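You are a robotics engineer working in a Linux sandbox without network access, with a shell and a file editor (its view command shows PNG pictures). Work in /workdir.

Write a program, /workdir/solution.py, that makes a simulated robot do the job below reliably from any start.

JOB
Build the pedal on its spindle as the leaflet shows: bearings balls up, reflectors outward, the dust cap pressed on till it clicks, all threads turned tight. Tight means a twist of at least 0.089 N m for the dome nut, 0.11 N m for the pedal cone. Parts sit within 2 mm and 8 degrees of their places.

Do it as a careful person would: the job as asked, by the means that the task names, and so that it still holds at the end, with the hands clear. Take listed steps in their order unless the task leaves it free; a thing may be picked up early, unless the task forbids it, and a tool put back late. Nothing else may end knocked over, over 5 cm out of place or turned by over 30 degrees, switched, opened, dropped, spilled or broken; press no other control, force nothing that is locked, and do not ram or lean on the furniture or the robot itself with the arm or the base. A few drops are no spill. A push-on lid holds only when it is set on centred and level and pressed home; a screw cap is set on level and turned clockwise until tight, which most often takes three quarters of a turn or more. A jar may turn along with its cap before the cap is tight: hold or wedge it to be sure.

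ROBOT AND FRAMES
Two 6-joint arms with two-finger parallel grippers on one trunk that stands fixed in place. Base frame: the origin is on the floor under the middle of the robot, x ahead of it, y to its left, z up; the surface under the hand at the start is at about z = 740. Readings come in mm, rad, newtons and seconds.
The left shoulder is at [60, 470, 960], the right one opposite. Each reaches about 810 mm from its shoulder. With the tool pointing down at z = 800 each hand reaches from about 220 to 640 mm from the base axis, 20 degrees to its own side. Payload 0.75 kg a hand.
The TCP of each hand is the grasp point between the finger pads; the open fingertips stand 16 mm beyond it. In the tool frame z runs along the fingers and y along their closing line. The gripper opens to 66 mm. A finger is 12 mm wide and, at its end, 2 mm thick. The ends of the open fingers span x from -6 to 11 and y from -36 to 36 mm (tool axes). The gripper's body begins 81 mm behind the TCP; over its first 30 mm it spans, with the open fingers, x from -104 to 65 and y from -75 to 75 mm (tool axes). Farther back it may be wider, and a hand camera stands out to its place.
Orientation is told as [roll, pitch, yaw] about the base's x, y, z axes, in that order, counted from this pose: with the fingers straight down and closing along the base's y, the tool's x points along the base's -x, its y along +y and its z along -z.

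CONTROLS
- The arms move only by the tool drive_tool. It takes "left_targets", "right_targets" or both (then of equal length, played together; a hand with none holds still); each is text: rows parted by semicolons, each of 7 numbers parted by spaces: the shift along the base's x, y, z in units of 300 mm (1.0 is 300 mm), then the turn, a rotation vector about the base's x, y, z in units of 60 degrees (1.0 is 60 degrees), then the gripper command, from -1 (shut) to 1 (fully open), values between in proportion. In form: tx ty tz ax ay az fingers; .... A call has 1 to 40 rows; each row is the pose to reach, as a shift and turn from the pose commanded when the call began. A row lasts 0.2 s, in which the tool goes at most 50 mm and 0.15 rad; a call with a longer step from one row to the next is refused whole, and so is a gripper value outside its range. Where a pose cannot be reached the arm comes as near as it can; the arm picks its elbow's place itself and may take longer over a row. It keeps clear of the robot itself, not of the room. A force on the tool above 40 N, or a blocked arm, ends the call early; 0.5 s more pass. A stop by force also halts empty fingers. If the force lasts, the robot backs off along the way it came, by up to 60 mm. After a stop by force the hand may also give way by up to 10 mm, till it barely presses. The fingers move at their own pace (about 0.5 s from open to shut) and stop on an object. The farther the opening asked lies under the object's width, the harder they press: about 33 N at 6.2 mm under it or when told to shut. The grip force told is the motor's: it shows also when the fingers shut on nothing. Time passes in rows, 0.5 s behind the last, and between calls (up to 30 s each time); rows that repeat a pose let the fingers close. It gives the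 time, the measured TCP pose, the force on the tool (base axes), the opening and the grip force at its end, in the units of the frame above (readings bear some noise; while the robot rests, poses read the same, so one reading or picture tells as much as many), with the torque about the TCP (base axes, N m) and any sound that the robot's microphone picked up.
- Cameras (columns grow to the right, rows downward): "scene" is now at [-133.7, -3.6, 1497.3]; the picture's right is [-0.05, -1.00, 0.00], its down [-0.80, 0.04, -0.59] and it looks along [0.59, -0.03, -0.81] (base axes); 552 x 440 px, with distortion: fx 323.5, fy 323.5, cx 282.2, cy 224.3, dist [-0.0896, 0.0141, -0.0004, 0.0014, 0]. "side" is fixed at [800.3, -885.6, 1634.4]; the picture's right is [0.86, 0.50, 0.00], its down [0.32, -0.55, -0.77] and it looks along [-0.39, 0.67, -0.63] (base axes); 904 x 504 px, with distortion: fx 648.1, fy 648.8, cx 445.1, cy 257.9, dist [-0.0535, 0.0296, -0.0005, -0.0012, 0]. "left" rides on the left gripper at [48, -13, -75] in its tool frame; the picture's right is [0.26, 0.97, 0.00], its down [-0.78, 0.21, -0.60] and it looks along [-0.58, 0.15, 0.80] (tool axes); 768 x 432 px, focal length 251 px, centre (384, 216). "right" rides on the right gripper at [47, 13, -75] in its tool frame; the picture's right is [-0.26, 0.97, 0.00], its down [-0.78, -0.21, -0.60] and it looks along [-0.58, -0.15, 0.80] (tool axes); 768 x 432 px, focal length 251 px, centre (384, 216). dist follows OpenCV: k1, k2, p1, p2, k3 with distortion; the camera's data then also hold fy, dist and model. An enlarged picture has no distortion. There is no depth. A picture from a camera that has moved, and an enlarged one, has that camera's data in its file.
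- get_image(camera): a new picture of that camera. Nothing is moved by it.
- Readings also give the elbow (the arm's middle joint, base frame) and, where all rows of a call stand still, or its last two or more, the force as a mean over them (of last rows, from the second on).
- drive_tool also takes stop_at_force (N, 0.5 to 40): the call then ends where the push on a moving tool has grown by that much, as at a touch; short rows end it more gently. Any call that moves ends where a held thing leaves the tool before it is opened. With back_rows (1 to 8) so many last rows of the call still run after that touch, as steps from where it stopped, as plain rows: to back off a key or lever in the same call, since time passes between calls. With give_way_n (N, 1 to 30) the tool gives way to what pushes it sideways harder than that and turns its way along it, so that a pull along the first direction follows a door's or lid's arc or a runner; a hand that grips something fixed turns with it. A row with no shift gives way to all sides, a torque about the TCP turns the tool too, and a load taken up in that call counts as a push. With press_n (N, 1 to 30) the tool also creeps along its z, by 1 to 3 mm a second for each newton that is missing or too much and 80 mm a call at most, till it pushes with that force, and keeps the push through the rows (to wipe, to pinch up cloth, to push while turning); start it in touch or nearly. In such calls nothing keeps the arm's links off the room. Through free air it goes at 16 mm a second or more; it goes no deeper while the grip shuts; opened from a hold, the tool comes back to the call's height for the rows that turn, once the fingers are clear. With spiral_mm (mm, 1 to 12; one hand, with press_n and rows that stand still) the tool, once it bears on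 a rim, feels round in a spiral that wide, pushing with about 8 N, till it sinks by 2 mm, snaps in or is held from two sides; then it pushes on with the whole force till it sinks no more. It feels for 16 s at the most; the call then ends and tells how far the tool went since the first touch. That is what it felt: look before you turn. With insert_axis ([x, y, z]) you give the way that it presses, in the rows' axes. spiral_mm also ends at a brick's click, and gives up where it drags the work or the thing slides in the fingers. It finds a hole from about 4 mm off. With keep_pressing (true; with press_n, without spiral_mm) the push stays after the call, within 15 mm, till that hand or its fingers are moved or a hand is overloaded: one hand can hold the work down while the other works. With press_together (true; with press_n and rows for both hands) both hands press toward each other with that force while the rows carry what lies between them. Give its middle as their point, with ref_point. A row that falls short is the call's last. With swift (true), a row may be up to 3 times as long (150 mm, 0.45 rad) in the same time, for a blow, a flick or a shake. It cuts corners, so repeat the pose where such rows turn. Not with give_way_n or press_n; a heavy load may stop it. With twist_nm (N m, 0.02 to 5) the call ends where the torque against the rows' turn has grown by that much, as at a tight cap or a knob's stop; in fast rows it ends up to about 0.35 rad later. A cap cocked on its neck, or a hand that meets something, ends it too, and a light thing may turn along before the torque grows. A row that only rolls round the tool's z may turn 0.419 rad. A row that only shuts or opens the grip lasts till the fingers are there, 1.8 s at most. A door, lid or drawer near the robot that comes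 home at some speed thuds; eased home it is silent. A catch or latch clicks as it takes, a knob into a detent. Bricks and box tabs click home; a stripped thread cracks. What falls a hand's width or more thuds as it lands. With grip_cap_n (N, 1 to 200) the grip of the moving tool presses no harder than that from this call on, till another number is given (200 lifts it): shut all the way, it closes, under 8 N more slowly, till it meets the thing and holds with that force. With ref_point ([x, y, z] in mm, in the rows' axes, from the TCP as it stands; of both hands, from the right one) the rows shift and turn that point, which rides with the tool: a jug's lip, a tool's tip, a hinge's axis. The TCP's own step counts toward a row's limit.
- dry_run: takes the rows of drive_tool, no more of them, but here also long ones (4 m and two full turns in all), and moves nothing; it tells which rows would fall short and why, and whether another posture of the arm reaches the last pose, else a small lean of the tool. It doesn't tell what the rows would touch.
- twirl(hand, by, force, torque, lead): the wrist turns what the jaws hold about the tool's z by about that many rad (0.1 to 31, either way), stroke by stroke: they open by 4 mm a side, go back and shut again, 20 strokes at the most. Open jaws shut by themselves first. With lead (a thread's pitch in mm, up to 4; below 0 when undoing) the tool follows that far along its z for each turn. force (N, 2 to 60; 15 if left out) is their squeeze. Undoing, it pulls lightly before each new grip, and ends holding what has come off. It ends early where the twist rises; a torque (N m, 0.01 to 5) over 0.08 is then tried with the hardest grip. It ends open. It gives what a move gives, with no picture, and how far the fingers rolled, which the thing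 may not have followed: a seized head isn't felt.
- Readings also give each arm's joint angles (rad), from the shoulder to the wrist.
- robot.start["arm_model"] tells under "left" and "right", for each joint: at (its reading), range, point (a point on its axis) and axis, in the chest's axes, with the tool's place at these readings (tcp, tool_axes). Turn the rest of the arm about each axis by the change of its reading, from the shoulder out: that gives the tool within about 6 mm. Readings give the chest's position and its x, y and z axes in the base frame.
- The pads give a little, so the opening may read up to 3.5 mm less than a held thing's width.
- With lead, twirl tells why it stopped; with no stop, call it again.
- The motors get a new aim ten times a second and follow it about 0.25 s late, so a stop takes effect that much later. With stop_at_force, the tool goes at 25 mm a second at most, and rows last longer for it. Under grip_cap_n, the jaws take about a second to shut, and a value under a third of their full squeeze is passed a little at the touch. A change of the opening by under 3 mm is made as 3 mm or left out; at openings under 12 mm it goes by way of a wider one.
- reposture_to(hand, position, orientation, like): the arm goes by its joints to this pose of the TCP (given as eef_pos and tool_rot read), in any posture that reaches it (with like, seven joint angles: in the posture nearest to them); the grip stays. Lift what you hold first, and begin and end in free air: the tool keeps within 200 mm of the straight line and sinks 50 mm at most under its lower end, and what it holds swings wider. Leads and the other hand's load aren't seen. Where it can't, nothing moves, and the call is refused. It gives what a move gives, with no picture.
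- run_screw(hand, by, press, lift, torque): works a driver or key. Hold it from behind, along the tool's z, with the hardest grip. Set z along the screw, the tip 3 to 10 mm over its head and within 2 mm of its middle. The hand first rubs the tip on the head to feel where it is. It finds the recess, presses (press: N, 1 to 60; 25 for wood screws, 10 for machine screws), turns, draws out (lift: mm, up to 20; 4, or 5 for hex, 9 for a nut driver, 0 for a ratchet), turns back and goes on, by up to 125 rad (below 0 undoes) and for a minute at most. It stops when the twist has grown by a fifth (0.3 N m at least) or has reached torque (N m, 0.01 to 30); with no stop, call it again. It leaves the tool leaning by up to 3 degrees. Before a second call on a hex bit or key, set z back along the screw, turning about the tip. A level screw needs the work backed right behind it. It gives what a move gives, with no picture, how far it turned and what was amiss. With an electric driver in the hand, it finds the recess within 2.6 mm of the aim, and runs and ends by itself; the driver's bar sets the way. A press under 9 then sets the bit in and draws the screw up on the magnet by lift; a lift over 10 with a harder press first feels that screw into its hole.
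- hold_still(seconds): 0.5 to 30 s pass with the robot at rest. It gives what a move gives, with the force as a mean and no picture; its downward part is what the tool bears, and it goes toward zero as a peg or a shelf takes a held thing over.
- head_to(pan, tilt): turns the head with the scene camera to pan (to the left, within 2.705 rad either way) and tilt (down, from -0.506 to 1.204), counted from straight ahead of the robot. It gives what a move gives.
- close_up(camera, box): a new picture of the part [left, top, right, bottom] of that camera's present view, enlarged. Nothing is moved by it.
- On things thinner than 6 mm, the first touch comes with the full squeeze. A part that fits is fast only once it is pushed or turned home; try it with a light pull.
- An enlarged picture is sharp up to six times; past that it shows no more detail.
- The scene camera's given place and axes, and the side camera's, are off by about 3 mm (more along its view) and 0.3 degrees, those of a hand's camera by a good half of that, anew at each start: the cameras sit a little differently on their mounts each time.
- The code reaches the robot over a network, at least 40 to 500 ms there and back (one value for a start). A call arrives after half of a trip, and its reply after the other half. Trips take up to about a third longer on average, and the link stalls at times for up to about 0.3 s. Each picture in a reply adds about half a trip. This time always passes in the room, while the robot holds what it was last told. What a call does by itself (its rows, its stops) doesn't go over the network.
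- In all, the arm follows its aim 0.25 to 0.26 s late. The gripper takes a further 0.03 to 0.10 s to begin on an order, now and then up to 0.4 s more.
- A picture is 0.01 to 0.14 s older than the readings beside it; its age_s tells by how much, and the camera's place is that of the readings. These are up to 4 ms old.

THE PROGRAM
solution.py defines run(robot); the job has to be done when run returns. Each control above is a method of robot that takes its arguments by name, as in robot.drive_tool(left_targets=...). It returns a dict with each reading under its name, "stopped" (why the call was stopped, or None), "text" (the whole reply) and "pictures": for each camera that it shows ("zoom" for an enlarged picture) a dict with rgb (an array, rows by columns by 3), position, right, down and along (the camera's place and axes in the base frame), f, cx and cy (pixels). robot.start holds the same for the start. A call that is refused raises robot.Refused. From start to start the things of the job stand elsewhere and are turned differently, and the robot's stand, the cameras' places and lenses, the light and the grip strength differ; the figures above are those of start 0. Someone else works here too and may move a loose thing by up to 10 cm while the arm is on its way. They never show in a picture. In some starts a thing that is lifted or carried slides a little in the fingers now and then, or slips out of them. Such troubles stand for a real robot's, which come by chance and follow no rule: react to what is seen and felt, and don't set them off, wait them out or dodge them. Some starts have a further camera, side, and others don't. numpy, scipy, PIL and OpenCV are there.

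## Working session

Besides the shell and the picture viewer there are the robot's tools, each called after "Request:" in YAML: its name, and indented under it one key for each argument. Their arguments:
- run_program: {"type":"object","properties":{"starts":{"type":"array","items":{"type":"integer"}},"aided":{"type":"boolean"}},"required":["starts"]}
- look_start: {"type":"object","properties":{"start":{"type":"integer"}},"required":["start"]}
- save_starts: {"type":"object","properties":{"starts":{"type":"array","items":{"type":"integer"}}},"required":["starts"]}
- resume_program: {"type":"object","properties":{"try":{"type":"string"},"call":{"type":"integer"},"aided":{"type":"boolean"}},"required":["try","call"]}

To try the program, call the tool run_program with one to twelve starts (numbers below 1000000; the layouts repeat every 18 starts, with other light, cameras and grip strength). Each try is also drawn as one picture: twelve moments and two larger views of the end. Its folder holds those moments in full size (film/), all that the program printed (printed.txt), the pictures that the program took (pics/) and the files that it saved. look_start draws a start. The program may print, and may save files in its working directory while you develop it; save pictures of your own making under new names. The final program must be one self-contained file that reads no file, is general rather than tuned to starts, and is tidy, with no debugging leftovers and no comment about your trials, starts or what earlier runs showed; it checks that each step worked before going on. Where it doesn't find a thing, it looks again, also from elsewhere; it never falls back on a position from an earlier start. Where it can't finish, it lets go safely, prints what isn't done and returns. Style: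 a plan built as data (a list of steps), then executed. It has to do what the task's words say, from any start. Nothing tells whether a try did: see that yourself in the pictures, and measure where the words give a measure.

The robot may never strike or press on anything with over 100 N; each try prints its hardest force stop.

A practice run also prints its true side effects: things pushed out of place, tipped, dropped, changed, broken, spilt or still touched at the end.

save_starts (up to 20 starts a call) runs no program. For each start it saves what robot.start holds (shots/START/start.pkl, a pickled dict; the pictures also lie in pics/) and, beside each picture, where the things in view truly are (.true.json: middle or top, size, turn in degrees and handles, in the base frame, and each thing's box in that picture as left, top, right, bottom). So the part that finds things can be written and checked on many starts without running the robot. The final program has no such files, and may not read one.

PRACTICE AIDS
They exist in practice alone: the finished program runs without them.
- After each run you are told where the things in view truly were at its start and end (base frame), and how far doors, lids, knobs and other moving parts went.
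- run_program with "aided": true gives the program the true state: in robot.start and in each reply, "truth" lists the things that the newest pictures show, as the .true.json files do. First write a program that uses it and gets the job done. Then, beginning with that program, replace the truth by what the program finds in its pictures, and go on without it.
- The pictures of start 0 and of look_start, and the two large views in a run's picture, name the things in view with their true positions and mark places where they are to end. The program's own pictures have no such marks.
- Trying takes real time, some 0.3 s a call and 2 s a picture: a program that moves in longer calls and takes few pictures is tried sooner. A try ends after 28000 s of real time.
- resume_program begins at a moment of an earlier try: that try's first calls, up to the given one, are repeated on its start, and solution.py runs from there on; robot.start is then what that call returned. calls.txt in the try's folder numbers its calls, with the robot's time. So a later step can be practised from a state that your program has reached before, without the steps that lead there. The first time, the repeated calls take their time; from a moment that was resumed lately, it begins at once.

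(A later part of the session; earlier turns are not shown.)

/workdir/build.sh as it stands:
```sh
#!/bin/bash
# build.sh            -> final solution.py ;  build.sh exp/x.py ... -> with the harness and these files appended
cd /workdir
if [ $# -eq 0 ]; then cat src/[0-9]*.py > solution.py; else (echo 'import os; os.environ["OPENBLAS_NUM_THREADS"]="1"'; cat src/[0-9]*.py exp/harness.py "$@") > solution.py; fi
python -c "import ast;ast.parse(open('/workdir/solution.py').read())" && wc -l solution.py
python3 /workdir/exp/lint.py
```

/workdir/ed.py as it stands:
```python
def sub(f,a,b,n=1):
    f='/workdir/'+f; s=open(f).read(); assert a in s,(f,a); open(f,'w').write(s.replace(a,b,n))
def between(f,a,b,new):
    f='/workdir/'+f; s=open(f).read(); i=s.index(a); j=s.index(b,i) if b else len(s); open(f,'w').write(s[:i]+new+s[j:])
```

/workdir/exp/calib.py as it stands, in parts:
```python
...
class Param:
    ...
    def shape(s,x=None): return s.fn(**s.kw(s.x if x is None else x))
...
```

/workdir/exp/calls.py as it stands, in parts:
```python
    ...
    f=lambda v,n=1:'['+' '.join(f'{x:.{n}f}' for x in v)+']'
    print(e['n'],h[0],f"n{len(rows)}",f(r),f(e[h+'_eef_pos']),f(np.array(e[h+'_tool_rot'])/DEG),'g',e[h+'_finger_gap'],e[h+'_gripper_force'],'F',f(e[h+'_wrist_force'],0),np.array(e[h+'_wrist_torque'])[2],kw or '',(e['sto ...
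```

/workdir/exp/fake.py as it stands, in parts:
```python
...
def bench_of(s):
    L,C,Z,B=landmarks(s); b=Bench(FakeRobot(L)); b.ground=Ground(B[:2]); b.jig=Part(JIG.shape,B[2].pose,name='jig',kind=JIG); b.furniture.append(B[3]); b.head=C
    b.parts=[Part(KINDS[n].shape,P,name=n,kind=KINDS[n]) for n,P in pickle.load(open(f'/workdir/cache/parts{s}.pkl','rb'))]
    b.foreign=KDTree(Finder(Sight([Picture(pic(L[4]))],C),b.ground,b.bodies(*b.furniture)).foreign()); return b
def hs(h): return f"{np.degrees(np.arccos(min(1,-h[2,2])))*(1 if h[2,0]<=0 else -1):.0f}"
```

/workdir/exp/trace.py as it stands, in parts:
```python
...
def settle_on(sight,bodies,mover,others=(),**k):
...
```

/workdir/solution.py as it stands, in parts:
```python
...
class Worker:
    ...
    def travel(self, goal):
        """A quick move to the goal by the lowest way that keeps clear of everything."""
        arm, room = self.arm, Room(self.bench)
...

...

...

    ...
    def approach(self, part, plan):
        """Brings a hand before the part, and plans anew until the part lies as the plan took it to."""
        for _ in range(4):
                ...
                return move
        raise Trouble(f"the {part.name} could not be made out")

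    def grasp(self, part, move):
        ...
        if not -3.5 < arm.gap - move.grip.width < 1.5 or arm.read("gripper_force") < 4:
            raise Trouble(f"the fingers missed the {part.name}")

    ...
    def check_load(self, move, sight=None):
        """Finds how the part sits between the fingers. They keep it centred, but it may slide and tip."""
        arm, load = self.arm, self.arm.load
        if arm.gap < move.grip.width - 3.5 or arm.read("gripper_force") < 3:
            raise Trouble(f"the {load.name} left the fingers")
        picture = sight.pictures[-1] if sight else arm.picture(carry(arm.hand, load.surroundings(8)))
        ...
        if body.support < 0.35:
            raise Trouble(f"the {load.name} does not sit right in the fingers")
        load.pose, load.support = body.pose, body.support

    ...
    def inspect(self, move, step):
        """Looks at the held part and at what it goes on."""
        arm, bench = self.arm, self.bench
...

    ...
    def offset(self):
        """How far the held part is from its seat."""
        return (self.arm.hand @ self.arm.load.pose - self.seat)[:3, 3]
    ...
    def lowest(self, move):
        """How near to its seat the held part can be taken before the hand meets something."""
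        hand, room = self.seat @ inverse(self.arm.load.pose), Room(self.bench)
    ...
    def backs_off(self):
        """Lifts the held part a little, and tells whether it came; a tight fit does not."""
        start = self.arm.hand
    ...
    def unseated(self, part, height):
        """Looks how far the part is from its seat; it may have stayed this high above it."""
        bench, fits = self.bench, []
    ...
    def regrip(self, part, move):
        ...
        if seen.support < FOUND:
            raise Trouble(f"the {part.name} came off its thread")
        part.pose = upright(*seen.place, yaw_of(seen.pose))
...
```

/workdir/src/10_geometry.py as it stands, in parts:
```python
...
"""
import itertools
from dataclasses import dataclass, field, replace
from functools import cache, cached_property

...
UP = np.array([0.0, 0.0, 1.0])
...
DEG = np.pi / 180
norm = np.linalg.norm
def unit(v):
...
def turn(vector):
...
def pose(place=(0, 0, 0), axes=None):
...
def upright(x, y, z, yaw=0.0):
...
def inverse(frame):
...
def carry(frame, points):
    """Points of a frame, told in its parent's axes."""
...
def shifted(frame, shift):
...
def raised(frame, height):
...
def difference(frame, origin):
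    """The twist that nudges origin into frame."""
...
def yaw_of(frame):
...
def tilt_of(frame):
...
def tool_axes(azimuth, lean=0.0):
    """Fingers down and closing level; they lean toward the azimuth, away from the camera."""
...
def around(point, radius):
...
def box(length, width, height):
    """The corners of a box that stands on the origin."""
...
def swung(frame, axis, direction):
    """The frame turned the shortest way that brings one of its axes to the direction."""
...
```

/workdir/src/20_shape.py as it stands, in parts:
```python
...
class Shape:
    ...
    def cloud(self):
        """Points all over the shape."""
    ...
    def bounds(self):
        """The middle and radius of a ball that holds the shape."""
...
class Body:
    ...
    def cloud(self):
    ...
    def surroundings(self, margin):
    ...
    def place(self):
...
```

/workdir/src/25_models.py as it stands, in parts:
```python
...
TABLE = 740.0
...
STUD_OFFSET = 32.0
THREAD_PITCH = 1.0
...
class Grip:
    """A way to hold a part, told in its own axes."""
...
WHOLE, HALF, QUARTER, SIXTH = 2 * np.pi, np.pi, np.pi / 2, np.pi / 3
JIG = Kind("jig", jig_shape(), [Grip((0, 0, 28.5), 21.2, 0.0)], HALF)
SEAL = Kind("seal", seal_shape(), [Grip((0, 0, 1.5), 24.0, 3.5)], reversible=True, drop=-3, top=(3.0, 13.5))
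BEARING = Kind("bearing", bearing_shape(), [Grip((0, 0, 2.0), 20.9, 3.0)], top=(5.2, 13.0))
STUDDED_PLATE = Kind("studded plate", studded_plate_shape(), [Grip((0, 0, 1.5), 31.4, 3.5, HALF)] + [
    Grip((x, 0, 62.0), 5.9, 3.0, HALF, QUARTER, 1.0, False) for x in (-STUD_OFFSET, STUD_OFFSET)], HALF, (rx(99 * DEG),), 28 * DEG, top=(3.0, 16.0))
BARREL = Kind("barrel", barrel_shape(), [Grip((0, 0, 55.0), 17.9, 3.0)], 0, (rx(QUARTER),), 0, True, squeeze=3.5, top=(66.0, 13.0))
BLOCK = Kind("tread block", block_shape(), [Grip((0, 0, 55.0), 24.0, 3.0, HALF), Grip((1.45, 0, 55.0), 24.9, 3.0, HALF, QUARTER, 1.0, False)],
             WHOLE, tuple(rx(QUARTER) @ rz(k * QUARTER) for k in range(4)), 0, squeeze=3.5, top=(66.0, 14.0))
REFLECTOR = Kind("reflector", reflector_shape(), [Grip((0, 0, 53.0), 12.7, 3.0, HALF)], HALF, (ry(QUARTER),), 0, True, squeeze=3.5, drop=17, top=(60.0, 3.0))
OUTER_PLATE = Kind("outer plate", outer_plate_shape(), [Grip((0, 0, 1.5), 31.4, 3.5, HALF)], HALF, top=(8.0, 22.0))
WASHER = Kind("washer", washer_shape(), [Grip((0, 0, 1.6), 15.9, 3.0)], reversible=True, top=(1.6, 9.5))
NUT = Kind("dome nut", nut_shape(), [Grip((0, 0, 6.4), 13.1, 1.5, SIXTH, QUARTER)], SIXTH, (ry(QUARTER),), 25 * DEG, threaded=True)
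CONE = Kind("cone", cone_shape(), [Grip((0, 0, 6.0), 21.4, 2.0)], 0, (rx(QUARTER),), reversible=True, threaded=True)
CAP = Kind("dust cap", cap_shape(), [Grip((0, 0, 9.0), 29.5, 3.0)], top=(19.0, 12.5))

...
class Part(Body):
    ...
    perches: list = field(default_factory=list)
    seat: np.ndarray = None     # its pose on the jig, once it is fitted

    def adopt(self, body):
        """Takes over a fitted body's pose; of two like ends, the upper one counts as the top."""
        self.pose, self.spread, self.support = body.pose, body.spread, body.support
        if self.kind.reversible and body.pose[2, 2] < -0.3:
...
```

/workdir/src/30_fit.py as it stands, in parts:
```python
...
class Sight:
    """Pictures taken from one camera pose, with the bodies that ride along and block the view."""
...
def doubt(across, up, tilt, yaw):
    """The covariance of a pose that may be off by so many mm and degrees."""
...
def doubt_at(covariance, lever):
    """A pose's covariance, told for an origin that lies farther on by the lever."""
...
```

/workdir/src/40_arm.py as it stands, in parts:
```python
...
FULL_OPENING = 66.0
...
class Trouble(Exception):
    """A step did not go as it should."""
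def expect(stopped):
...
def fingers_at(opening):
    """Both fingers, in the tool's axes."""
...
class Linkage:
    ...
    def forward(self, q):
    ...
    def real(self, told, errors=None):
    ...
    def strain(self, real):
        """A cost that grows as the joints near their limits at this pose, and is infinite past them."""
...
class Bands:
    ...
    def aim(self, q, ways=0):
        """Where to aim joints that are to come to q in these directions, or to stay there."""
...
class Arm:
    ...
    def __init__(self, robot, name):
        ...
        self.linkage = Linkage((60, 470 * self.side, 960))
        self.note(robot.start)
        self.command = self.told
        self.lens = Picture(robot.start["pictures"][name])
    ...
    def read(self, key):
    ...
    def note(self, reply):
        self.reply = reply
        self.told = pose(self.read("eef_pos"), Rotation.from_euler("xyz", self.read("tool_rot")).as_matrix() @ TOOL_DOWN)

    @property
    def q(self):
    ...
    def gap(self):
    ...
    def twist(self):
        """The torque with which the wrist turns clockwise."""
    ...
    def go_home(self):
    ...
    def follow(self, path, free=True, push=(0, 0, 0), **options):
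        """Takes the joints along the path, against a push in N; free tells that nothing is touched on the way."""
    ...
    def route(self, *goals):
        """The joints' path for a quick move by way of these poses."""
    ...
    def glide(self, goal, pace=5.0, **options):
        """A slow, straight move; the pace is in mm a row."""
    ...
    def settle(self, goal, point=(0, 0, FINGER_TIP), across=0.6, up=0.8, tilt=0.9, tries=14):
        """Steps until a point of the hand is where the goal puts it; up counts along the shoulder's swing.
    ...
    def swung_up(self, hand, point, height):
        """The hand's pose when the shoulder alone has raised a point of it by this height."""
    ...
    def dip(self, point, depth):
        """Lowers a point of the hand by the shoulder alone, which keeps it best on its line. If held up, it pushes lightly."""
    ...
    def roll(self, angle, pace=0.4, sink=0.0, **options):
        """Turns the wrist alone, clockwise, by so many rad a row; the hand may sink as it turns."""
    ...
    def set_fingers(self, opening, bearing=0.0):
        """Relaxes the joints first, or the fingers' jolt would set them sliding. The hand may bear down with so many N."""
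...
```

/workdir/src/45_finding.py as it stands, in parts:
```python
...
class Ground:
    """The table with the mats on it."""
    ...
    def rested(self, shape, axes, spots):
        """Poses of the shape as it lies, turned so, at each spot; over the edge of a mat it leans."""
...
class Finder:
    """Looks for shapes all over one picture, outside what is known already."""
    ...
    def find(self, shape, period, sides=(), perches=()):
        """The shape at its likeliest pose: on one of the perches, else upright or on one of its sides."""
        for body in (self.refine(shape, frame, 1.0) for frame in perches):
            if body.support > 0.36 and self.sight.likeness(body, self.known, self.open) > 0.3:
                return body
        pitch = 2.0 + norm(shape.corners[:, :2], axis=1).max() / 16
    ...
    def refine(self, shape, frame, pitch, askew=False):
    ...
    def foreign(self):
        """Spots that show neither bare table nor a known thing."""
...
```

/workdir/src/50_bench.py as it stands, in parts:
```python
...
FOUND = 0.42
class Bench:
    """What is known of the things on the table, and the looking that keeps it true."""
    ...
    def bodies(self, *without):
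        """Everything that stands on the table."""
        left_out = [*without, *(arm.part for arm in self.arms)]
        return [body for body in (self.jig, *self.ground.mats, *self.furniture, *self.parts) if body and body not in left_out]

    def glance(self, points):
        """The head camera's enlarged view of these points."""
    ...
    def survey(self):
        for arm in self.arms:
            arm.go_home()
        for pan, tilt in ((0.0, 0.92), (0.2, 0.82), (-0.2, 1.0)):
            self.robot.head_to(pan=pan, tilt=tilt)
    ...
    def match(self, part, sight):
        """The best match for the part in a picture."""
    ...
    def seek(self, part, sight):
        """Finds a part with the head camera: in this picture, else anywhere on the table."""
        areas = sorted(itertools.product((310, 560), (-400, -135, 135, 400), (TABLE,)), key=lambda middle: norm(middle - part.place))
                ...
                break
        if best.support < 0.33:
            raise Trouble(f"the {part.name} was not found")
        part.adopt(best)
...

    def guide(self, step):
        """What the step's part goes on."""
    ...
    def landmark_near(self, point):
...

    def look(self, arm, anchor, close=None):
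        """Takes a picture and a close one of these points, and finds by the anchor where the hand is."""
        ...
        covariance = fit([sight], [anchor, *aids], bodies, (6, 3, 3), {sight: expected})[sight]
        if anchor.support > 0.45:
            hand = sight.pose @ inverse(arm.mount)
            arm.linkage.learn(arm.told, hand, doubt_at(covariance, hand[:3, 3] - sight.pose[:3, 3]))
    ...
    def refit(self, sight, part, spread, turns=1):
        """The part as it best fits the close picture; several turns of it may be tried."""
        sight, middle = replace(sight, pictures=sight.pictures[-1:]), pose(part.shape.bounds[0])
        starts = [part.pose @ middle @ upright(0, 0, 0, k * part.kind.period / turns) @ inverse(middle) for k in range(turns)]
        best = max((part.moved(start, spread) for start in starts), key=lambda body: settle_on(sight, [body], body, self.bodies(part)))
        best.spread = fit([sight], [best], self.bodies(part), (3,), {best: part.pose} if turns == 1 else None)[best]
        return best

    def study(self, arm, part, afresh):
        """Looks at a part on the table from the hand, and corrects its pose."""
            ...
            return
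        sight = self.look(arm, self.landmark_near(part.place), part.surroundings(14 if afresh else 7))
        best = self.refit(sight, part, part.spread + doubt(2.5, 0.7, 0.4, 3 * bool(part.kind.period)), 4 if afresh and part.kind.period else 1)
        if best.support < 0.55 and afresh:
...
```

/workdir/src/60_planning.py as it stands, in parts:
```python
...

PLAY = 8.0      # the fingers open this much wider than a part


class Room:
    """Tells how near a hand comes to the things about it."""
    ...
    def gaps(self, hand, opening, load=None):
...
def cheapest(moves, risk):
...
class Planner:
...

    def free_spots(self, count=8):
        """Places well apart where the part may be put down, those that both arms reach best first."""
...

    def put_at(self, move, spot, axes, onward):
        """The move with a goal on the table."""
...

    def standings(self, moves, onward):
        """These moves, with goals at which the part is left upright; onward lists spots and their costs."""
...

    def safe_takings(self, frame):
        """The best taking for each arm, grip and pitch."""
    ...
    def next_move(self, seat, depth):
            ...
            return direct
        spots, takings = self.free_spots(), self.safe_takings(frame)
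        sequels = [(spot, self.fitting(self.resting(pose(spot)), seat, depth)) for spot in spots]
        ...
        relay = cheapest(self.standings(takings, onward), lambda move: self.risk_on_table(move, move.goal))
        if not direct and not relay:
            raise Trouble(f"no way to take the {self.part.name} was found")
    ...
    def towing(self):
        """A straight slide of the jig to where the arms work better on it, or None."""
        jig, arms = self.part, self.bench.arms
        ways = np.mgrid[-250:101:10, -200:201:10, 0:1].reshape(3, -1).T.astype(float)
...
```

```bash
cd /workdir && cp -r src src_v1 && cat > src/70_skills.py <<'E'
# ---------------------------------------------------------------- handling things

ATTEMPTS = 7


class Worker:
    """Carries out one step of the plan, looking as it goes. It finds both arms parked and leaves them so."""

    def __init__(self, bench, step):
        self.bench, self.step = bench, step
        self.arm, self.move = bench.arms[0], None

    def work(self):
        raise NotImplementedError

    def carry_out(self):
        """Does the work, starting over after each mishap. Tells whether it got done."""
        mishaps = (Trouble, self.bench.robot.Refused, ValueError)
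        for attempt in range(ATTEMPTS):
            try:
                if attempt:
                    self.recover(attempt)
                self.work()
                self.park()
                return True
            except mishaps as mishap:
                print(f"{self.step.title}: {mishap}")
        for action in (self.unload, self.park):
            with suppress(*mishaps):
                action()
        return False

    def unload(self):
        self.release()

    def recover(self, attempt):
        self.unload()
        self.park()
        self.bench.track_landmarks()

    def travel(self, goal):
        """A quick move to the goal by the lowest way that keeps clear of everything."""
        arm, room = self.arm, Room(self.bench)
        ends, routes = (arm.hand, goal), []

        def margin(q):
            hand = arm.linkage.real(arm.linkage.forward(q))
            wanted = min(20, *(0.4 * norm(difference(hand, end) * [1, 1, 0.5, 80, 80, 80]) for end in ends))
            return min(room.gaps(hand, max(arm.gap, arm.opening), arm.load)) - wanted

        for level, inward in itertools.product(np.r_[0, min(end[2, 3] for end in ends) + 20:1030:25], (0, 60)):
            vias = [shifted(end, (-inward * (end[0, 3] > 380), 0, max(0, level - end[2, 3]))) for end in ends]
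            path = arm.route(*[via for via, end in zip(vias, ends) if norm(via - end) > 1], goal)
            routes.append((min(map(margin, path[:-2]), default=0), path))
            if routes[-1][0] >= 0:
                break
        expect(arm.follow(max(routes, key=lambda route: route[0])[1]))

    def withdraw(self, distance):
        expect(self.arm.glide(self.arm.hand @ pose((0, 0, -distance)), 9))

    def park(self):
        arm = self.arm
        if not arm.load and Room(self.bench).gaps(arm.hand, arm.gap)[0] < 6:
            self.withdraw(30)
        if norm(arm.hand - arm.home) > 60:
            self.travel(arm.home)
        arm.go_home()

    def use(self, arm):
        if arm is not self.arm and norm(self.arm.hand - self.arm.home) > 60:
            self.park()
        if arm is not self.arm or norm(arm.hand - arm.home) < 60:
            arm.go_home()       # a stop of the other arm may have shifted its aim
        self.arm = arm

    def scout(self, part):
        """Looks for a part from straight above with the hands' cameras, first where it was last."""
        bench = self.bench
        areas = [np.array([x, y, TABLE]) for x in (290, 440, 590) for y in range(-480, 481, 160)]
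        for middle in sorted(areas, key=lambda area: norm(area - part.place)):
            views = [(arm, pose(middle + 290 * UP, tool_axes(azimuth, 0.15)) @ inverse(arm.mount))
                     for arm in bench.arms for azimuth in np.arange(24) * WHOLE / 24]
            arm, hand = min(views, key=lambda view: view[0].linkage.strain(view[1]))
            if arm.linkage.strain(hand) < np.inf and min(Room(bench).gaps(hand, FULL_OPENING)) > 20:
                self.use(arm)
                arm.opening = FULL_OPENING
                self.travel(hand)
                body = bench.match(part, bench.look(arm, bench.landmark_near(middle), middle + box(210, 220, 0), 0))
                if body.support > FOUND:
                    return part.adopt(body)
        raise Trouble(f"the {part.name} was not found")

    def approach(self, part, plan):
        """Brings a hand before the part, and plans anew until the part lies as the plan took it to."""
        for _ in range(4):
            self.move, planned = plan(), part.corners
            self.use(self.move.arm)
            self.arm.opening = self.move.opening + 12
            self.travel(part.pose @ self.move.hold @ pose((0, 0, -65)))
            self.bench.study(self.arm, part, afresh=True)
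            if KDTree(planned).query(part.corners)[0].max() < 4 and norm(planned - part.corners, axis=1).max() < 8:
                return
        raise Trouble(f"the {part.name} could not be made out")

    def grasp(self, part):
        arm, move = self.arm, self.move
        arm.opening = move.opening
        for back, across, up, tilt in ((20, 1.5, 4, 2), (0, 0.8, 0.3 + 0.25 * move.grip.slack, 1.2)):
            expect(arm.glide(part.pose @ move.hold @ pose((0, 0, -back - 2)), 10))
            self.bench.study(arm, part, afresh=False)
            arm.settle(part.pose @ move.hold @ pose((0, 0, -back)), across=across, up=up, tilt=tilt)
        arm.set_fingers(move.grip.width - part.kind.squeeze)
        if not self.gripping or arm.gap > move.grip.width + 1.5:
            raise Trouble(f"the fingers missed the {part.name}")

    @property
    def gripping(self):
        return self.arm.gap > max(1.5, self.move.grip.width - 3.5) and self.arm.read("gripper_force") > 3

    def pick(self, part, lift):
        self.grasp(part)
        arm, pinch = self.arm, pose(self.move.grip.point, self.move.hold[:3, :3])
        held = inverse(arm.hand) @ part.pose @ pinch
        held = pose(held[:3, 3] * (1, 0, 1), swung(held, 1, (0, 1, 0))[:3, :3]) @ inverse(pinch)
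        arm.part, arm.load = part, part.moved(held)
        expect(arm.glide(raised(arm.hand, lift), 5))
        self.check_load()

    def check_load(self, sight=None):
        """Finds how the part sits between the fingers. They keep it centred, but it may slide and tip."""
        arm, load = self.arm, self.arm.load
        if not self.gripping:
            raise Trouble(f"the {load.name} left the fingers")
        picture = sight.pictures[-1] if sight else arm.picture(carry(arm.hand, load.surroundings(8)))
        pinch = carry(load.pose, self.move.grip.point)
        play = np.diag(np.array([1.0, 0.25, 1.0, 3 * DEG, 3 * DEG, 1 * DEG]) ** 2)
        for doubtful in (1, 9):
            body = load.moved(spread=doubtful * doubt_at(play, load.place - pinch))
            if settle_on(Sight([picture], arm.mount), [body], body, fingers_at(arm.gap)) > 0.5:
                break
        if body.support < 0.35:
            raise Trouble(f"the {load.name} does not sit right in the fingers")
        load.pose, load.support = body.pose, body.support

    def release(self, opening=None):
        arm = self.arm
        if arm.part:
            arm.part.pose, arm.part.spread = arm.hand @ arm.load.pose, doubt(2, 2, 3, 3)
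        arm.part = arm.load = None
        if self.move:
            arm.set_fingers(opening or max(arm.opening, self.move.opening))

    def put_down(self):
        """Leaves the held part at the move's goal on the table."""
        arm, bench, goal, part = self.arm, self.bench, self.move.goal, self.arm.part
        self.travel(raised(goal @ inverse(arm.load.pose), 25))
        bench.look(arm, bench.landmark_near(goal[:3, 3]), needed=0)
        with suppress(Trouble):
            self.check_load()
        arm.settle(raised(goal @ inverse(arm.load.pose), 12), across=3, up=2, tilt=1.2)
        expect(arm.glide(raised(goal, 2) @ inverse(arm.load.pose), 3, free=False))
        arm.dip(arm.load.place, (arm.hand @ arm.load.pose - goal)[2, 3] + 1)
        self.release()
        part.pose = bench.ground.rested(part.shape, swung(goal, 2, UP)[:3, :3], part.middle[None])[0]
        part.spread, part.perches = doubt(5, 0, 0, 5 * bool(part.kind.period)), []
        self.withdraw(65)
        bench.study(arm, part, afresh=True)


class Surveyor(Worker):
    """Finds the things on the table."""

    def work(self):
        self.bench.survey()

    def recover(self, attempt):
        self.park()


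class Hauler(Worker):
    """Slides the jig along the table, by its collar, to where the arms work well on it."""

    def work(self):
        for _ in range(6):
            move = Planner(self.bench, self.bench.jig).towing()
            if not move:
                break
            self.tow(move)

    def tow(self, move):
        jig = self.bench.jig
        self.approach(jig, lambda: move)
        self.grasp(jig)
        arm = self.arm
        start, hold = arm.hand, inverse(jig.pose) @ arm.hand
        for _ in range(2):
            way = (move.goal @ hold - arm.hand)[:3, 3] * (1, 1, 0)
            if norm(way) > 8 and arm.gap > move.grip.width - 1:
                goal = pose([*(arm.hand[:2, 3] + unit(way)[:2] * min(50, norm(way))), start[2, 3]], start[:3, :3])
                arm.glide(goal, 9, free=False, push=10 * unit(way) + 4 * UP)
        self.release()
        moved = arm.hand @ inverse(hold)
        jig.pose = upright(*moved[:2, 3], TABLE, yaw_of(moved))
        self.withdraw(100)
        self.park()
        self.bench.track_landmarks()


# ---------------------------------------------------------------- fitting parts

HARDEST_PUSH = 27.0     # N
STROKE_END = 2.6        # the wrist turns threads between this angle and its opposite


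def likeliest_hole(misses):
    """Where a hole most likely lies from where it was seen, given the places at which a part did not go in."""
    places = np.mgrid[-10:11, -10:11, 0:1].reshape(3, -1).T / 5

    def nearness(spot, spread=0.5):
        return np.exp(-0.5 * (norm((places - spot)[:, :2], axis=1) / spread) ** 2)

    belief = nearness(0, 0.6) * np.prod([1 - 0.7 * nearness(miss) for miss in misses], axis=0)
    return max(places, key=lambda spot: belief @ nearness(spot))


class Fitter(Worker):
    """Fetches a part, slips it on and presses it home."""

    def __init__(self, bench, step):
        super().__init__(bench, step)
        loose = [part for part in bench.parts if part.kind is step.kind and part.seat is None]
        self.part = max(loose, key=lambda part: part.found)
        self.site = None        # the part's seat on the jig, turned as the hand brings it
        self.seat = None        # and where that was last seen
        self.height = None      # how far above the seat the part was left, once it is on

    def work(self):
        if self.height is None:
            if not self.arm.load:
                self.fetch()
            self.put_on()
        if self.part.seat is None:
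            self.finish()
        self.part.pose, self.part.seat = self.bench.jig.pose @ self.site, self.site

    def fetch(self):
        """Takes the part up, by way of a better place on the table if need be."""
        bench, part, step = self.bench, self.part, self.step
        for _ in range(4):
            self.approach(part, lambda: Planner(bench, part).next_move(bench.jig.pose @ step.seat, step.depth))
            self.pick(part, 30 + step.depth * self.is_on(part.pose))
            if self.move.final:
                self.site, self.seat = inverse(bench.jig.pose) @ self.move.goal, self.move.goal
                return
            self.put_down()
        raise Trouble(f"the {part.name} could not be taken as it must go on")

    def is_on(self, frame, play=3.0, above=0.0):
        """Whether the part, at this pose, is on its spindle, stud or slot."""
        offset = (frame - self.bench.jig.pose @ self.step.seat)[:3, 3]
        return norm(offset[:2]) < play and -3 < offset[2] < self.step.depth + above

    @property
    def carrying(self):
        return bool(self.arm.load) and self.gripping and not self.is_on(self.arm.hand @ self.arm.load.pose)

    def unload(self):
        if not self.carrying:
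            return self.release()
        self.move = Planner(self.bench, self.part).putting_away(self.move)
        self.put_down()

    def recover(self, attempt):
        """Gets the hand clear, with the part if that may do, and finds out where things are."""
        bench, part = self.bench, self.part
        if not (self.carrying and self.move.final and attempt % 2):
            self.unload()
        self.park()
        was_near, was_on, self.height = self.is_on(part.pose, 25, 60), self.height is not None, None
        bench.track_landmarks()
        if self.arm.load or part.seat is not None:
            return
        if was_near and self.move.final and self.seen_on():
            self.height = None if was_on and not part.kind.threaded else (part.pose - self.seat)[2, 3]
            return
        self.park()
        if not bench.seek(part, bench.glance(around(part.place, 130))) or attempt % 3 == 0:
            self.scout(part)

    def seen_on(self):
        """Goes to look whether the part has stayed on the pedal."""
        self.seat = self.bench.jig.pose @ self.site
        self.use(self.move.arm)
        self.travel(raised(self.seat, self.step.depth + 25) @ self.move.hold)
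        return self.unseated(self.step.depth) < np.inf and self.is_on(self.part.pose, above=2)

    def inspect(self):
        """Looks at the held part and at what it goes on."""
        arm, bench = self.arm, self.bench
        held = arm.load.moved(arm.hand @ arm.load.pose)
        sight = bench.look(arm, bench.jig, np.vstack([held.surroundings(6), around(held.place - 8 * UP, 20)]))
        self.check_load(sight)
        guide, self.seat = bench.guide(self.step), bench.jig.pose @ self.site
        if guide is not bench.jig:
            nominal = bench.jig.pose @ guide.seat
            last, guide.pose = guide.pose, nominal
            seen = bench.refit(sight, guide, doubt(0.5, 0.15, 0.2, 2))
            guide.pose = seen.pose if seen.support > 0.5 else last
            self.seat = guide.pose @ inverse(nominal) @ self.seat

    @property
    def offset(self):
        """How far the held part is from its seat."""
        return (self.arm.hand @ self.arm.load.pose - self.seat)[:3, 3]

    def line_up(self, spot, aim):
        """Hovers just over a spot, told from the seat, until a look confirms the aim. Tells where it is headed."""
        arm = self.arm
        for again in range(4):
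            above = arm.swung_up(shifted(self.seat, spot) @ inverse(arm.load.pose), arm.load.place, 3)
            if norm(arm.miss(above, arm.load.place)[:3]) > 4:
                expect(arm.glide(raised(above, 0.5)))
            if arm.settle(above, arm.load.place, aim * (1 + 0.3 * again), up=1.5) and again:
                break
            self.inspect()
            if self.offset[2] < spot[2] - 2.2:
                break
        return (arm.swung_up(arm.hand, arm.load.place, spot[2] - self.offset[2]) @ arm.load.pose - self.seat)[:3, 3]

    def lowest(self):
        """How near to its seat the held part can be taken before the hand meets something."""
        hand, room = self.seat @ inverse(self.arm.load.pose), Room(self.bench)
        for level in np.arange(0, 22, 0.5):
            fingers, gripper = room.gaps(raised(hand, level), self.move.grip.width)
            if fingers > 0.3 and gripper > 5:
                break
        return level

    def backs_off(self):
        """Lifts the held part a little, and tells whether it came; a tight fit does not."""
        start = self.arm.hand
        expect(self.arm.glide(raised(start, 6), free=False))
        return (self.arm.hand - start)[2, 3] > 2.5

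    def pass_gate(self, gate):
        """Takes the held part down past an edge on which it could catch. Tells whether the hand can go on with it."""
        arm, height, misses = self.arm, gate.z - self.step.z, []
        for _ in range(10):
            headed = self.line_up(likeliest_hole(misses) + height * UP, gate.aim)
            if self.lowest() > height:
                return False
            arm.dip(arm.load.place, self.offset[2] - height + min(4.5, height))
            self.inspect()
            if norm(self.offset[:2]) < 1.8 and (self.offset[2] < height - 2.2 or self.part.kind.threaded):
                return True
            if not self.backs_off():
                return False
            misses.append(headed)
        raise Trouble(f"the {self.part.name} would not go on")

    def descend(self, level):
        """Lowers the held part, in stages too short to strip it from the fingers. Tells whether it got this low."""
        arm, stuck = self.arm, 0
        for _ in range(25):
            if self.offset[2] < level + 1.2 or stuck > 1:
                break
            stage = max(self.offset[2] - 11, level - 0.7)
            expect(arm.glide(raised(self.seat, stage) @ inverse(arm.load.pose), 4, free=False, push=-1.5 * UP))
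            if self.offset[2] > stage + 5:
                stuck = 0 if self.backs_off() else stuck + 1
                self.inspect()
            elif stage < level:
                break
        return self.offset[2] < level + 5

    def engage(self):
        """Brings the held part over its place and past the gates. Tells whether the hand can go on with it."""
        step = self.step
        self.travel(raised(self.bench.jig.pose @ self.site, step.depth + 22) @ inverse(self.arm.load.pose))
        self.inspect()
        for gate in step.gates:
            level = gate.z - step.z + 7
            if gate is not step.gates[0] and self.offset[2] > level + 6:
                if not self.descend(level):
                    return False
                self.inspect()
            if not self.pass_gate(gate):
                return False
        return True

    def put_on(self):
        if self.engage():
            self.descend(self.lowest())
        self.height = max(self.offset[2], 0)
        self.release()

    def push_down(self, goal):
        """Takes the hand straight down to the goal, pushing the harder the more it is held up, and firmly at last."""
        arm, force = self.arm, 0.0
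        for _ in range(40):
            height = (arm.hand - goal)[2, 3]
            stage = max(height - min(9, HARDEST_PUSH + 4 - force), -1)
            arm.glide(raised(goal, stage), 4, free=False, push=-min(force + 6 * (height < 1), HARDEST_PUSH) * UP)
            reached = (arm.hand - goal)[2, 3]
            if self.pressed(height) or force == HARDEST_PUSH and reached > height - 0.3:
                return
            force = np.clip(force + np.clip(0.7 * (reached - stage - 0.5), -5, 5) + 2 * (stage < 0), 0, HARDEST_PUSH)

    def pressed(self, height):
        return height < 1

    def tamp(self):
        """Presses the part home with the fingertips."""
        move = Planner(self.bench, self.part).tamping(self.seat, self.arm)
        goal, tip = move.goal @ move.hold, carry(inverse(move.hold), move.grip.point)
        self.use(move.arm)
        arm = self.arm
        arm.opening = move.opening + 6
        if norm(arm.miss(goal, tip) * [1, 1, 0, 30, 30, 30]) > 5:
            self.travel(raised(goal, self.height + 25))
            self.bench.look(arm, self.bench.jig)
        expect(arm.glide(raised(goal, self.height + 5)))
        self.bench.look(arm, self.bench.jig, around(carry(arm.hand, tip), 25))
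        arm.settle(raised(goal, self.height + 5), tip, across=0.7, up=2)
        arm.set_fingers(move.grip.width)
        self.push_down(goal)
        expect(arm.glide(raised(arm.hand, 6), free=False, opening=move.opening + 12))
        self.withdraw(20)

    def unseated(self, height):
        """Looks how far the part is from its seat; it may have stayed this high above it."""
        bench, part, fits = self.bench, self.part, []
        part.pose = raised(self.seat, height / 2)
        sight = bench.look(self.arm, bench.jig, part.surroundings(10 + height / 2))
        for level in np.arange(0, height + 1.5, 3):
            part.pose = raised(self.seat, level)
            fits.append(bench.refit(sight, part, doubt(0.5, 1.5, 2, 4), 4 if part.kind is NUT else 1))
        part.adopt(max(fits, key=lambda body: body.support))
        miss = difference(part.pose, self.seat)
        return norm(miss[:5] * [0.6, 0.6, 1, 12, 12]) if part.support > 0.4 else np.inf

    def finish(self):
        if self.height < self.part.kind.drop + 8:
            self.withdraw(25)
            if self.unseated(self.height) < 1.0 and self.pressed(0):
                return
        for _ in range(2):
            self.tamp()
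            if self.unseated(3) < 1.8:
                return
        raise Trouble(f"the {self.part.name} is not in its seat")


class Snapper(Fitter):
    """Fits a part that clicks when it is home."""

    def put_on(self):
        for arm in self.bench.arms:
            arm.sounds = ""
        super().put_on()

    def pressed(self, height):
        return any(sound in arm.sounds for arm in self.bench.arms for sound in ("snap", "click"))

    def finish(self):
        super().finish()
        if not self.pressed(0):
            print(f"{self.step.title}: it is in its seat and was pressed hard, but no click was heard")


class Screwer(Fitter):
    """Fits a threaded part and turns it tight."""

    @property
    def loose(self):
        """An opening in which the fingers turn freely about the part."""
        return 2 * self.part.kind.radius + 5.5

    def put_on(self):
        self.engage()
        self.height = self.offset[2]

    def regrip(self):
        """Lets the part go, turns the wrist back and takes the part again."""
        arm, bench, part, centred = self.arm, self.bench, self.part, self.arm.hand
        self.release(self.loose)
        arm.settle(raised(centred, 0.5), across=1.5, up=2, tilt=2)
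        expect(arm.roll(-SIXTH * ((arm.q[5] + STROKE_END + 0.1) // SIXTH)))
        for _ in range(2):
            part.pose = upright(*self.seat[:2, 3], part.place[2], yaw_of(part.pose))
            seen = bench.refit(bench.look(arm, bench.jig, part.surroundings(10)), part, doubt(0.7, 1, 1, 5), 3)
            if seen.support < FOUND:
                raise Trouble(f"the {part.name} came off its thread")
            part.pose = upright(*seen.place, yaw_of(seen.pose))
            yaws = np.arange(0, WHOLE, part.kind.period or DEG)
            hand = min((part.pose @ upright(0, 0, 0, yaw) @ self.move.hold for yaw in yaws), key=lambda option: norm(option - arm.hand))
            if (arm.hand - hand)[2, 3] < 9:
                break
            expect(arm.glide(raised(hand, 6)))
        arm.settle(hand, across=0.6, up=0.7)
        arm.set_fingers(self.move.grip.width - (4 if part.kind.period else 9))
        arm.part, arm.load = part, part.moved(inverse(arm.hand) @ part.pose)

    def stroke(self):
        """Turns the held part as far as the wrist goes, slowly near its seat. Tells whether it met resistance."""
        arm, pace = self.arm, 0.04 if self.offset[2] < 2 else 0.3
        arm.set_fingers(arm.opening, bearing=6)
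        while arm.q[5] < STROKE_END - 0.1:
            angle = min(STROKE_END - arm.q[5], 39 * pace)
            if arm.roll(angle, pace, THREAD_PITCH * angle / WHOLE, twist_nm=0.07) or arm.twist > 0.13:
                return True
        return False

    def tighten(self):
        """Turns on in small steps with the hardest grip, and tells whether the wrist then bears the step's twist."""
        arm, felt = self.arm, [0.0]
        arm.set_fingers(0, bearing=8)
        for _ in range(25):
            arm.roll(0.008)
            felt.append(arm.twist)
            if np.mean(felt[-2:]) > self.step.twist:
                return True
        return False

    def finish(self):
        for _ in range(20):
            square = self.arm.load and abs(self.arm.gap + 1 - self.move.grip.width) < 1.3
            if square and self.stroke() and self.offset[2] < 3 and self.tighten():
                break
            self.regrip()
        else:
            raise Trouble(f"the {self.part.name} would not turn tight")
        self.release(self.loose)
        self.withdraw(25)
        if self.unseated(0) > 1.8:
            raise Trouble(f"the {self.part.name} is not in its seat")


E
cat > src/80_plan.py <<'E'
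# ---------------------------------------------------------------- the plan

@dataclass
class Gate:
    """An edge that a part must pass on its way down."""
    z: float                # above the table
    aim: float              # how near the part must be aimed there


@dataclass
class Step:
    title: str
    worker: type
    kind: Kind = None       # the part that is fitted
    x: float = 0.0          # its seat on the jig: along it,
    z: float = 0.0          # and above the table
    gates: tuple = ()
    guide: Kind = JIG       # what it goes on
    twist: float = 0.0      # N m at the wrist, which include the wrist's own friction

    @property
    def depth(self):
        return self.gates[0].z - self.z

    @property
    def seat(self):
        return upright(self.x, 0, self.z, HALF * (self.x < 0))


SPINDLE, SHOULDER, LIPS = Gate(129.0, 0.6), Gate(115.5, 0.3), Gate(46.7, 0.5)
STUD, SLOT, CUP = Gate(122.6, 0.4), Gate(111.0, 0.3), Gate(119.0, 0.3)
PLAN = [
    Step("find the parts", Surveyor),
    Step("bring the jig within reach", Hauler),
    Step("fit the seal", Fitter, SEAL, 0, 33.7, (SPINDLE, SHOULDER)),
    Step("fit the inner bearing", Fitter, BEARING, 0, 36.7, (SPINDLE, SHOULDER)),
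    Step("fit the studded plate", Fitter, STUDDED_PLATE, 0, 42.0, (SPINDLE, SHOULDER, LIPS)),
    Step("fit the barrel", Fitter, BARREL, 0, 45.0, (SPINDLE, SHOULDER)),
    Step("fit the first tread block", Fitter, BLOCK, 32.0, 45.0, (STUD,), STUDDED_PLATE),
    Step("fit the second tread block", Fitter, BLOCK, -32.0, 45.0, (STUD,), STUDDED_PLATE),
    Step("fit the first reflector", Fitter, REFLECTOR, 41.3, 51.0, (SLOT,), BLOCK),
    Step("fit the second reflector", Fitter, REFLECTOR, -41.3, 51.0, (SLOT,), BLOCK),
    Step("fit the outer plate", Fitter, OUTER_PLATE, 0, 111.0, (SPINDLE, STUD), STUDDED_PLATE),
    Step("fit the first washer", Fitter, WASHER, 32.0, 114.0, (STUD,), OUTER_PLATE),
    Step("fit the second washer", Fitter, WASHER, -32.0, 114.0, (STUD,), OUTER_PLATE),
    Step("screw on the first dome nut", Screwer, NUT, 32.0, 115.6, (STUD,), OUTER_PLATE, 0.21),
    Step("screw on the second dome nut", Screwer, NUT, -32.0, 115.6, (STUD,), OUTER_PLATE, 0.21),
    Step("fit the outer bearing", Fitter, BEARING, 0, 114.9, (SPINDLE, CUP)),
    Step("screw on the cone", Screwer, CONE, 0, 120.1, (SPINDLE,), twist=0.23),
    Step("press on the dust cap", Snapper, CAP, 0, 114.0, (SPINDLE,)),
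]


def run(robot):
    bench = Bench(robot)
    for count, step in enumerate(PLAN):
        if not step.worker(bench, step).carry_out():
            print("Not done: " + "; ".join(left.title for left in PLAN[count:]))
            return
    print("The pedal is built.")
E
python3 - <<'E'
from ed import *
sub('src/10_geometry.py','import itertools\n','import itertools\nfrom contextlib import suppress\n')
sub('src/40_arm.py','''        self.note(robot.start)
''','''        self.sounds = ""
        self.note(robot.start)
''')
sub('src/40_arm.py','''        self.reply = reply
''','''        self.reply = reply
        self.sounds += str(reply.get("heard") or "")
''')
sub('src/25_models.py','''    seat: np.ndarray = None ''','''    found: bool = False
    seat: np.ndarray = None ''')
sub('src/25_models.py','self.pose, self.spread, self.support = body.pose, body.spread, body.support','self.pose, self.spread, self.support, self.found = body.pose, body.spread, body.support, True')
sub('src/25_models.py','[Grip((0, 0, 53.0), 12.7, 3.0, HALF)]','[Grip((0, 0, 53.0), 12.7, 3.0, HALF), Grip((0, 0, 53.0), 3.85, 3.0, HALF, QUARTER, 2.0)]')
sub('src/25_models.py','[Grip((0, 0, 9.0), 29.5, 3.0)], top','[Grip((0, 0, 9.0), 29.5, 3.0)], squeeze=4.5, top')
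sub('src/45_finding.py','''self.known, self.open) > 0.3:
                return body''','''self.known, self.open) > 0.3:
                return replace(body, support=body.support + 0.2)''')
f='src/50_bench.py'
sub(f,'''        left_out = [*without, *(arm.part for arm in self.arms)]
''','''        left_out = [*without, *(arm.part for arm in self.arms), *(part for part in self.parts if not part.found)]
''')
sub(f,'''        for arm in self.arms:
            arm.go_home()
''','''        self.furniture, self.parts = self.furniture[:1], []
        for arm in self.arms:
            arm.go_home()
''')
sub(f,'''"""Finds a part with the head camera: in this picture, else anywhere on the table."""''','''"""Looks for a part with the head camera: in this picture, else all over the table. Tells whether it is found."""''')
between(f,'''        if best.support < 0.33:''','''    def guide(self''','''        if best.support > 0.33:
            part.adopt(best)
        part.found = best.support > 0.33
        return part.found

    def track_landmarks(self):
        """Finds the jig and the mats anew with the head camera; what they carry goes with them."""
        for landmark in (self.jig, *self.ground.mats):
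            riders = self.fitted if landmark is self.jig else [
                part for part in self.bodies(self.jig, *self.ground.mats, *self.furniture) if landmark.gap(part.place[None])[0] < 12]
            finder = Finder(self.glance(landmark.surroundings(25)), Ground(), self.furniture)
            best = finder.refine(landmark.shape, landmark.pose, 3)
            if best.support < 0.5:
                rough = Finder(self.glance(landmark.surroundings(130)), Ground(), self.furniture).find(landmark.shape, HALF)
                turned = upright(0, 0, 0, HALF * round((yaw_of(landmark.pose) - yaw_of(rough.pose)) / HALF))
                finder = Finder(self.glance(rough.surroundings(25)), Ground(), self.furniture)
                best = max(best, finder.refine(landmark.shape, rough.pose @ turned, 2), key=lambda body: body.support)
            if best.support < 0.25:
                raise Trouble("the jig or a mat was not found")
            change = upright(*best.place[:2], landmark.place[2], yaw_of(best.pose)) @ inverse(landmark.pose)
            if norm(carry(change, landmark.corners) - landmark.corners, axis=1).max() > 2.5:
                for body in (landmark, *riders):
                    body.pose = change @ body.pose
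                for part in riders:
                    part.perches = [change @ perch for perch in part.perches]

''')
sub(f,'def look(self, arm, anchor, close=None):','def look(self, arm, anchor, close=None, needed=0.3):')
sub(f,'''        if anchor.support > 0.45:
''','''        if anchor.support < needed:
            raise Trouble(f"the {anchor.name or 'mat'} is not where it was")
        if anchor.support > 0.45:
''')
sub(f,'''sight = self.look(arm, self.landmark_near(part.place), part.surroundings(14 if afresh else 7))''','''sight = self.look(arm, self.landmark_near(part.place), part.surroundings(14 if afresh else 7), 0)''')
sub(f,'''doubt(2.5, 0.7, 0.4, 3 * bool(part.kind.period)), 4 if afresh and part.kind.period else 1)''','''doubt(2.5, 0.7, 0.4, 3), 4 if afresh else 1)''')
sub(f,'''        sight, middle = replace(sight, pictures=sight.pictures[-1:]), pose(part.shape.bounds[0])
''','''        sight, middle = replace(sight, pictures=sight.pictures[-1:]), pose(part.shape.bounds[0])
        if not part.kind.period:
            unturned = np.eye(6) - 0.99 * block_diag(np.zeros((3, 3)), np.outer(part.pose[:3, 2], part.pose[:3, 2]))
            turns, spread = 1, unturned @ spread @ unturned
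''')
f='src/60_planning.py'
between(f,'''    def free_spots(self''','''    def put_at(self''','''    def free_spots(self):
        """Places well apart where the part may be put down, those that both arms reach best first."""
        radius = self.kind.radius
        spots = np.mgrid[240:640:10, -450:450:10, TABLE:TABLE + 1].reshape(3, -1).T
        clear = KDTree(np.vstack(self.room.clouds)[:, :2]).query(spots[:, :2])[0] - radius
        spots = spots[(clear > 18) & (clear < 70) & (self.bench.foreign.query(spots)[0] > radius + 30)]
        farthest = np.max([norm(spots - arm.linkage.shoulder, axis=1) for arm in self.bench.arms], axis=0)
        chosen = []
        for spot in spots[np.argsort(farthest + 0.3 * norm(spots - self.part.place, axis=1))]:
            if all(norm(spot - other) > 25 + radius for other in chosen):
                chosen.append(spot)
                yield spot

''')
between(f,'''    def standings(self''','''    def safe_takings''','''    def standing(self, moves, onward):
        """The best of these moves with a goal at which the part is left upright; onward lists poses and their costs."""
        options = []
        for move, (frame, cost) in itertools.product(moves, onward):
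            leans = (move.pitch, np.clip(move.pitch, -0.35, 0.35), move.pitch + 0.25, move.pitch - 0.25)
            for tilt in np.unique(np.clip(move.pitch - np.array(leans), -self.kind.tip, self.kind.tip)):
                axes = turn(tilt * (frame @ move.hold)[:3, 1]) @ frame[:3, :3]
                options.append(self.put_at(move, frame[:3, 3], axes, cost + 3 * abs(tilt)))
        return cheapest(options, lambda move: self.risk_on_table(move, move.goal))

    def putting_away(self, move):
        """This move, with a goal on the table."""
        spots = itertools.islice(self.free_spots(), 30)
        move = self.standing([replace(move, cost=0)], [(upright(*spot, yaw), 0) for spot in spots for yaw in CLOCK])
        if not move:
            raise Trouble(f"no place to put the {self.part.name} down was found")
        return move

    def relays(self, seat, depth):
        """For each spot from which the part could go on: the poses in which it could stand there, with their costs."""
        for spot in itertools.islice(self.free_spots(), 50):
            count = round(self.kind.period / CLOCK[1]) or 1
            sequels = [self.fitting(self.resting(upright(*spot, yaw)), seat, depth) for yaw in CLOCK[:count]]
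            if any(sequels):
                yield [(upright(*spot, yaw), sequel.cost + 2) for yaw, sequel in zip(CLOCK, itertools.cycle(sequels)) if sequel]

''')
between(f,'''        spots, takings = self.free_spots()''','''        if not direct and not relay''','''        onward = sum(itertools.islice(self.relays(seat, depth), 8), [])
        relay = self.standing(self.safe_takings(frame), onward)
''')
sub(f,'''PLAY = 8.0      # the fingers open this much wider than a part
''','''PLAY = 8.0      # the fingers open this much wider than a part
CLOCK = np.arange(12) * WHOLE / 12
''')
between(f,'''        jig, arms = self.part, self.bench.arms''',None,'''        jig = self.part
        ways = np.mgrid[-250:101:10, -200:201:10, 0:1].reshape(3, -1).T.astype(float)
        studs = carry(jig.pose, [(-STUD_OFFSET, 0, 0), (STUD_OFFSET, 0, 0)]) + ways[:, None]
        left, right = (norm((studs - arm.linkage.shoulder)[..., :2], axis=2).max(1) - UPRIGHT_REACH for arm in self.bench.arms)
        shared = 4 * np.maximum(right, 0) + 1.2 * np.maximum(left, 0)
        handed_over = 4 * np.maximum(left, 0) + 0.7 * abs(right - 115) + 120
        margins = self.bench.foreign.query(carry(jig.pose, box(94, 70, 0)) + ways[:, None])[0].min(1)
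        costs = np.minimum(shared, handed_over) + 0.7 * np.maximum(38 - margins, 0) + 0.05 * norm(ways, axis=1) + 30 * ways.any(1)
        base = jig.cloud[jig.cloud[:, 2] < TABLE + 1][::2, :2]
        things = KDTree(np.vstack(self.room.clouds)[:, :2])
        at_first, takings = things.query(base)[0].min(), list(self.takings(jig.pose))
        for k in np.argsort(costs):
            way, length = ways[k], norm(ways[k])
            if not length:
                break
            stations = np.arange(length, 0, -12)
            if margins[k] > 6 and all(things.query(base + way[:2] * gone / length)[0].min() > min(12, at_first - 1 + gone / 15) for gone in stations):
                goal = shifted(jig.pose, way)
                moves = [replace(move, goal=goal, cost=move.cost + self.effort(move.arm, goal @ move.hold)
                                 - 3 * abs((goal @ move.hold)[:3, 1] @ way) / length) for move in takings]
                move = cheapest(moves, lambda option: self.risk_on_table(option, jig.pose) + self.risk_on_table(option, option.goal))
                if move:
                    return move
        return None


''')
sub(f,'''CLOCK = np.arange(12) * WHOLE / 12
''','''CLOCK = np.arange(12) * WHOLE / 12
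UPRIGHT_REACH = 560.0       # from a shoulder to where a hand that points down works well on the pedal
''')
E
cat > exp/p2.py <<'E'
from fake import *
for s in map(int,sys.argv[1:]):
    b=bench_of(s); t=time.time(); o=[]
    for k in range(4):
        m=Planner(b,b.jig).towing()
        if not m: break
        b.jig.pose=m.goal; o.append(m.goal[:2,3].round())
    for step in PLAN[2:]:
        part=next(p for p in b.parts if p.kind is step.kind and p.seat is None); e=['|'+part.name[:4]]
        for k in range(3):
            try: m=Planner(b,part).next_move(b.jig.pose@step.seat,step.depth)
            except Trouble: e.append('NONE'); m=None; break
            e.append(f"{m.arm.name[0]}{hs(part.pose@m.hold)}>{hs(m.goal@m.hold)}({m.cost:.0f})"+('' if m.final else f't{tilt_of(m.goal)/DEG:.0f}')+('w' if m.grip.cost else ''))
            if m.final: break
            part.pose=b.ground.rested(part.shape,swung(m.goal,2,UP)[:3,:3],m.goal[None,:3,3])[0]
        if not m or k or m.cost>3: o+=e
        part.seat=step.seat; part.pose=b.jig.pose@step.seat
    print(s,*o,round(time.time()-t,1),flush=True)
E
sed -i 's/name=n,kind=KINDS\[n\])/name=n,kind=KINDS[n],found=True)/' exp/fake.py
./build.sh; cd exp; (OMP_NUM_THREADS=1 python3 p2.py 0 1 2 3 4 5 6 7 8 > /tmp/a.txt 2>&1 &) ; OMP_NUM_THREADS=1 python3 p2.py 9 10 11 12 13 14 15 16 17; sleep 5; cat /tmp/a.txt
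```

```text
2381 solution.py
9 [337. -13.] |seal r30>30(5) |stud l21>30(4) |cone r-34>16(4)t14 r0>-0(0) 4.4
10 [323.  -4.] |seal r30>30(5) 1.7
11 |seal l30>30(5) |bear l20>20(3) |refl r0>0(2)t0 l0>0(0) |refl r0>0(3)t0 l10>10(1) |dome r0>0(2)t0 l0>0(0) |dome r0>0(3)t0 l0>0(1) |cone r-18>40(8)t40 l-0>0(0) |dust l20>20(3) 6.7
12 [306.  -4.] |seal r30>30(5) 1.7
13 [305.  -3.] |seal r30>30(5) 1.8
14 [280.  21.] |seal r30>30(6) 1.6
15 |seal l30>30(5) |stud l-25>52(11)t28w l-0>0(2) |refl l-40>-40(5) |refl r-0>0(3)t0 l0>0(0) |wash r-40>-40(4) |dome l10>10(3)t0 l0>0(0) |dome r10>10(3)t0 l0>0(0) 8.0
16 |seal r30>30(5) |stud r-50>-36(12)t14w r-0>-0(2) |trea l0>0(2)t0 r0>-0(0) |trea l0>0(3)t0 r10>10(1) |oute NONE 5.1
17 [310.  -8.] |seal r30>30(5) |stud l10>10(6)t0w l0>0(2) |dome r10>10(3)t0 r0>0(0) 3.7
0 [302.   4.] |seal r30>30(5) |stud l-0>-0(3) 2.0
1 [380.  -8.] [280.  -8.] |seal r30>30(5) |stud l24>30(4) 1.8
2 [367.  -8.] [307.  -8.] |seal r30>30(5) |stud l-15>0(5)t0w l0>-0(2) |cone r25>-30(6)t40 r-0>-0(0) 4.4
3 [332.   2.] |seal r29>29(4) |stud l-20>-20(7)t0w l0>-1(2) 2.8
4 [327.   8.] |seal r30>30(5) |cone r15>-26(5)t14 r-0>-0(0) 4.6
5 [424.  91.] |seal l30>30(5) |bear r30>30(4) |refl r20>20(6)t0w l10>10(1) |refl r10>10(5)t0w l0>-0(0) |wash r-30>-30(4) |wash r-30>-30(3) |dome r10>10(4)t0 l0>-0(0) |dome r20>20(4)t0 l0>-0(0) |bear r-30>-30(4) |cone r-25>30(7)t40 l0>-0(0) |dust r30>30(4) 9.7
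6 [326. -16.] |seal r30>30(5) |stud l-0>-0(3) |cone r18>-30(4)t0 r0>0(0) 4.1
7 [314. -10.] |seal r30>30(5) |stud l1>72(15)t28w l0>0(2) 2.5
8 [300.  -7.] |seal r30>30(5) 1.7
```

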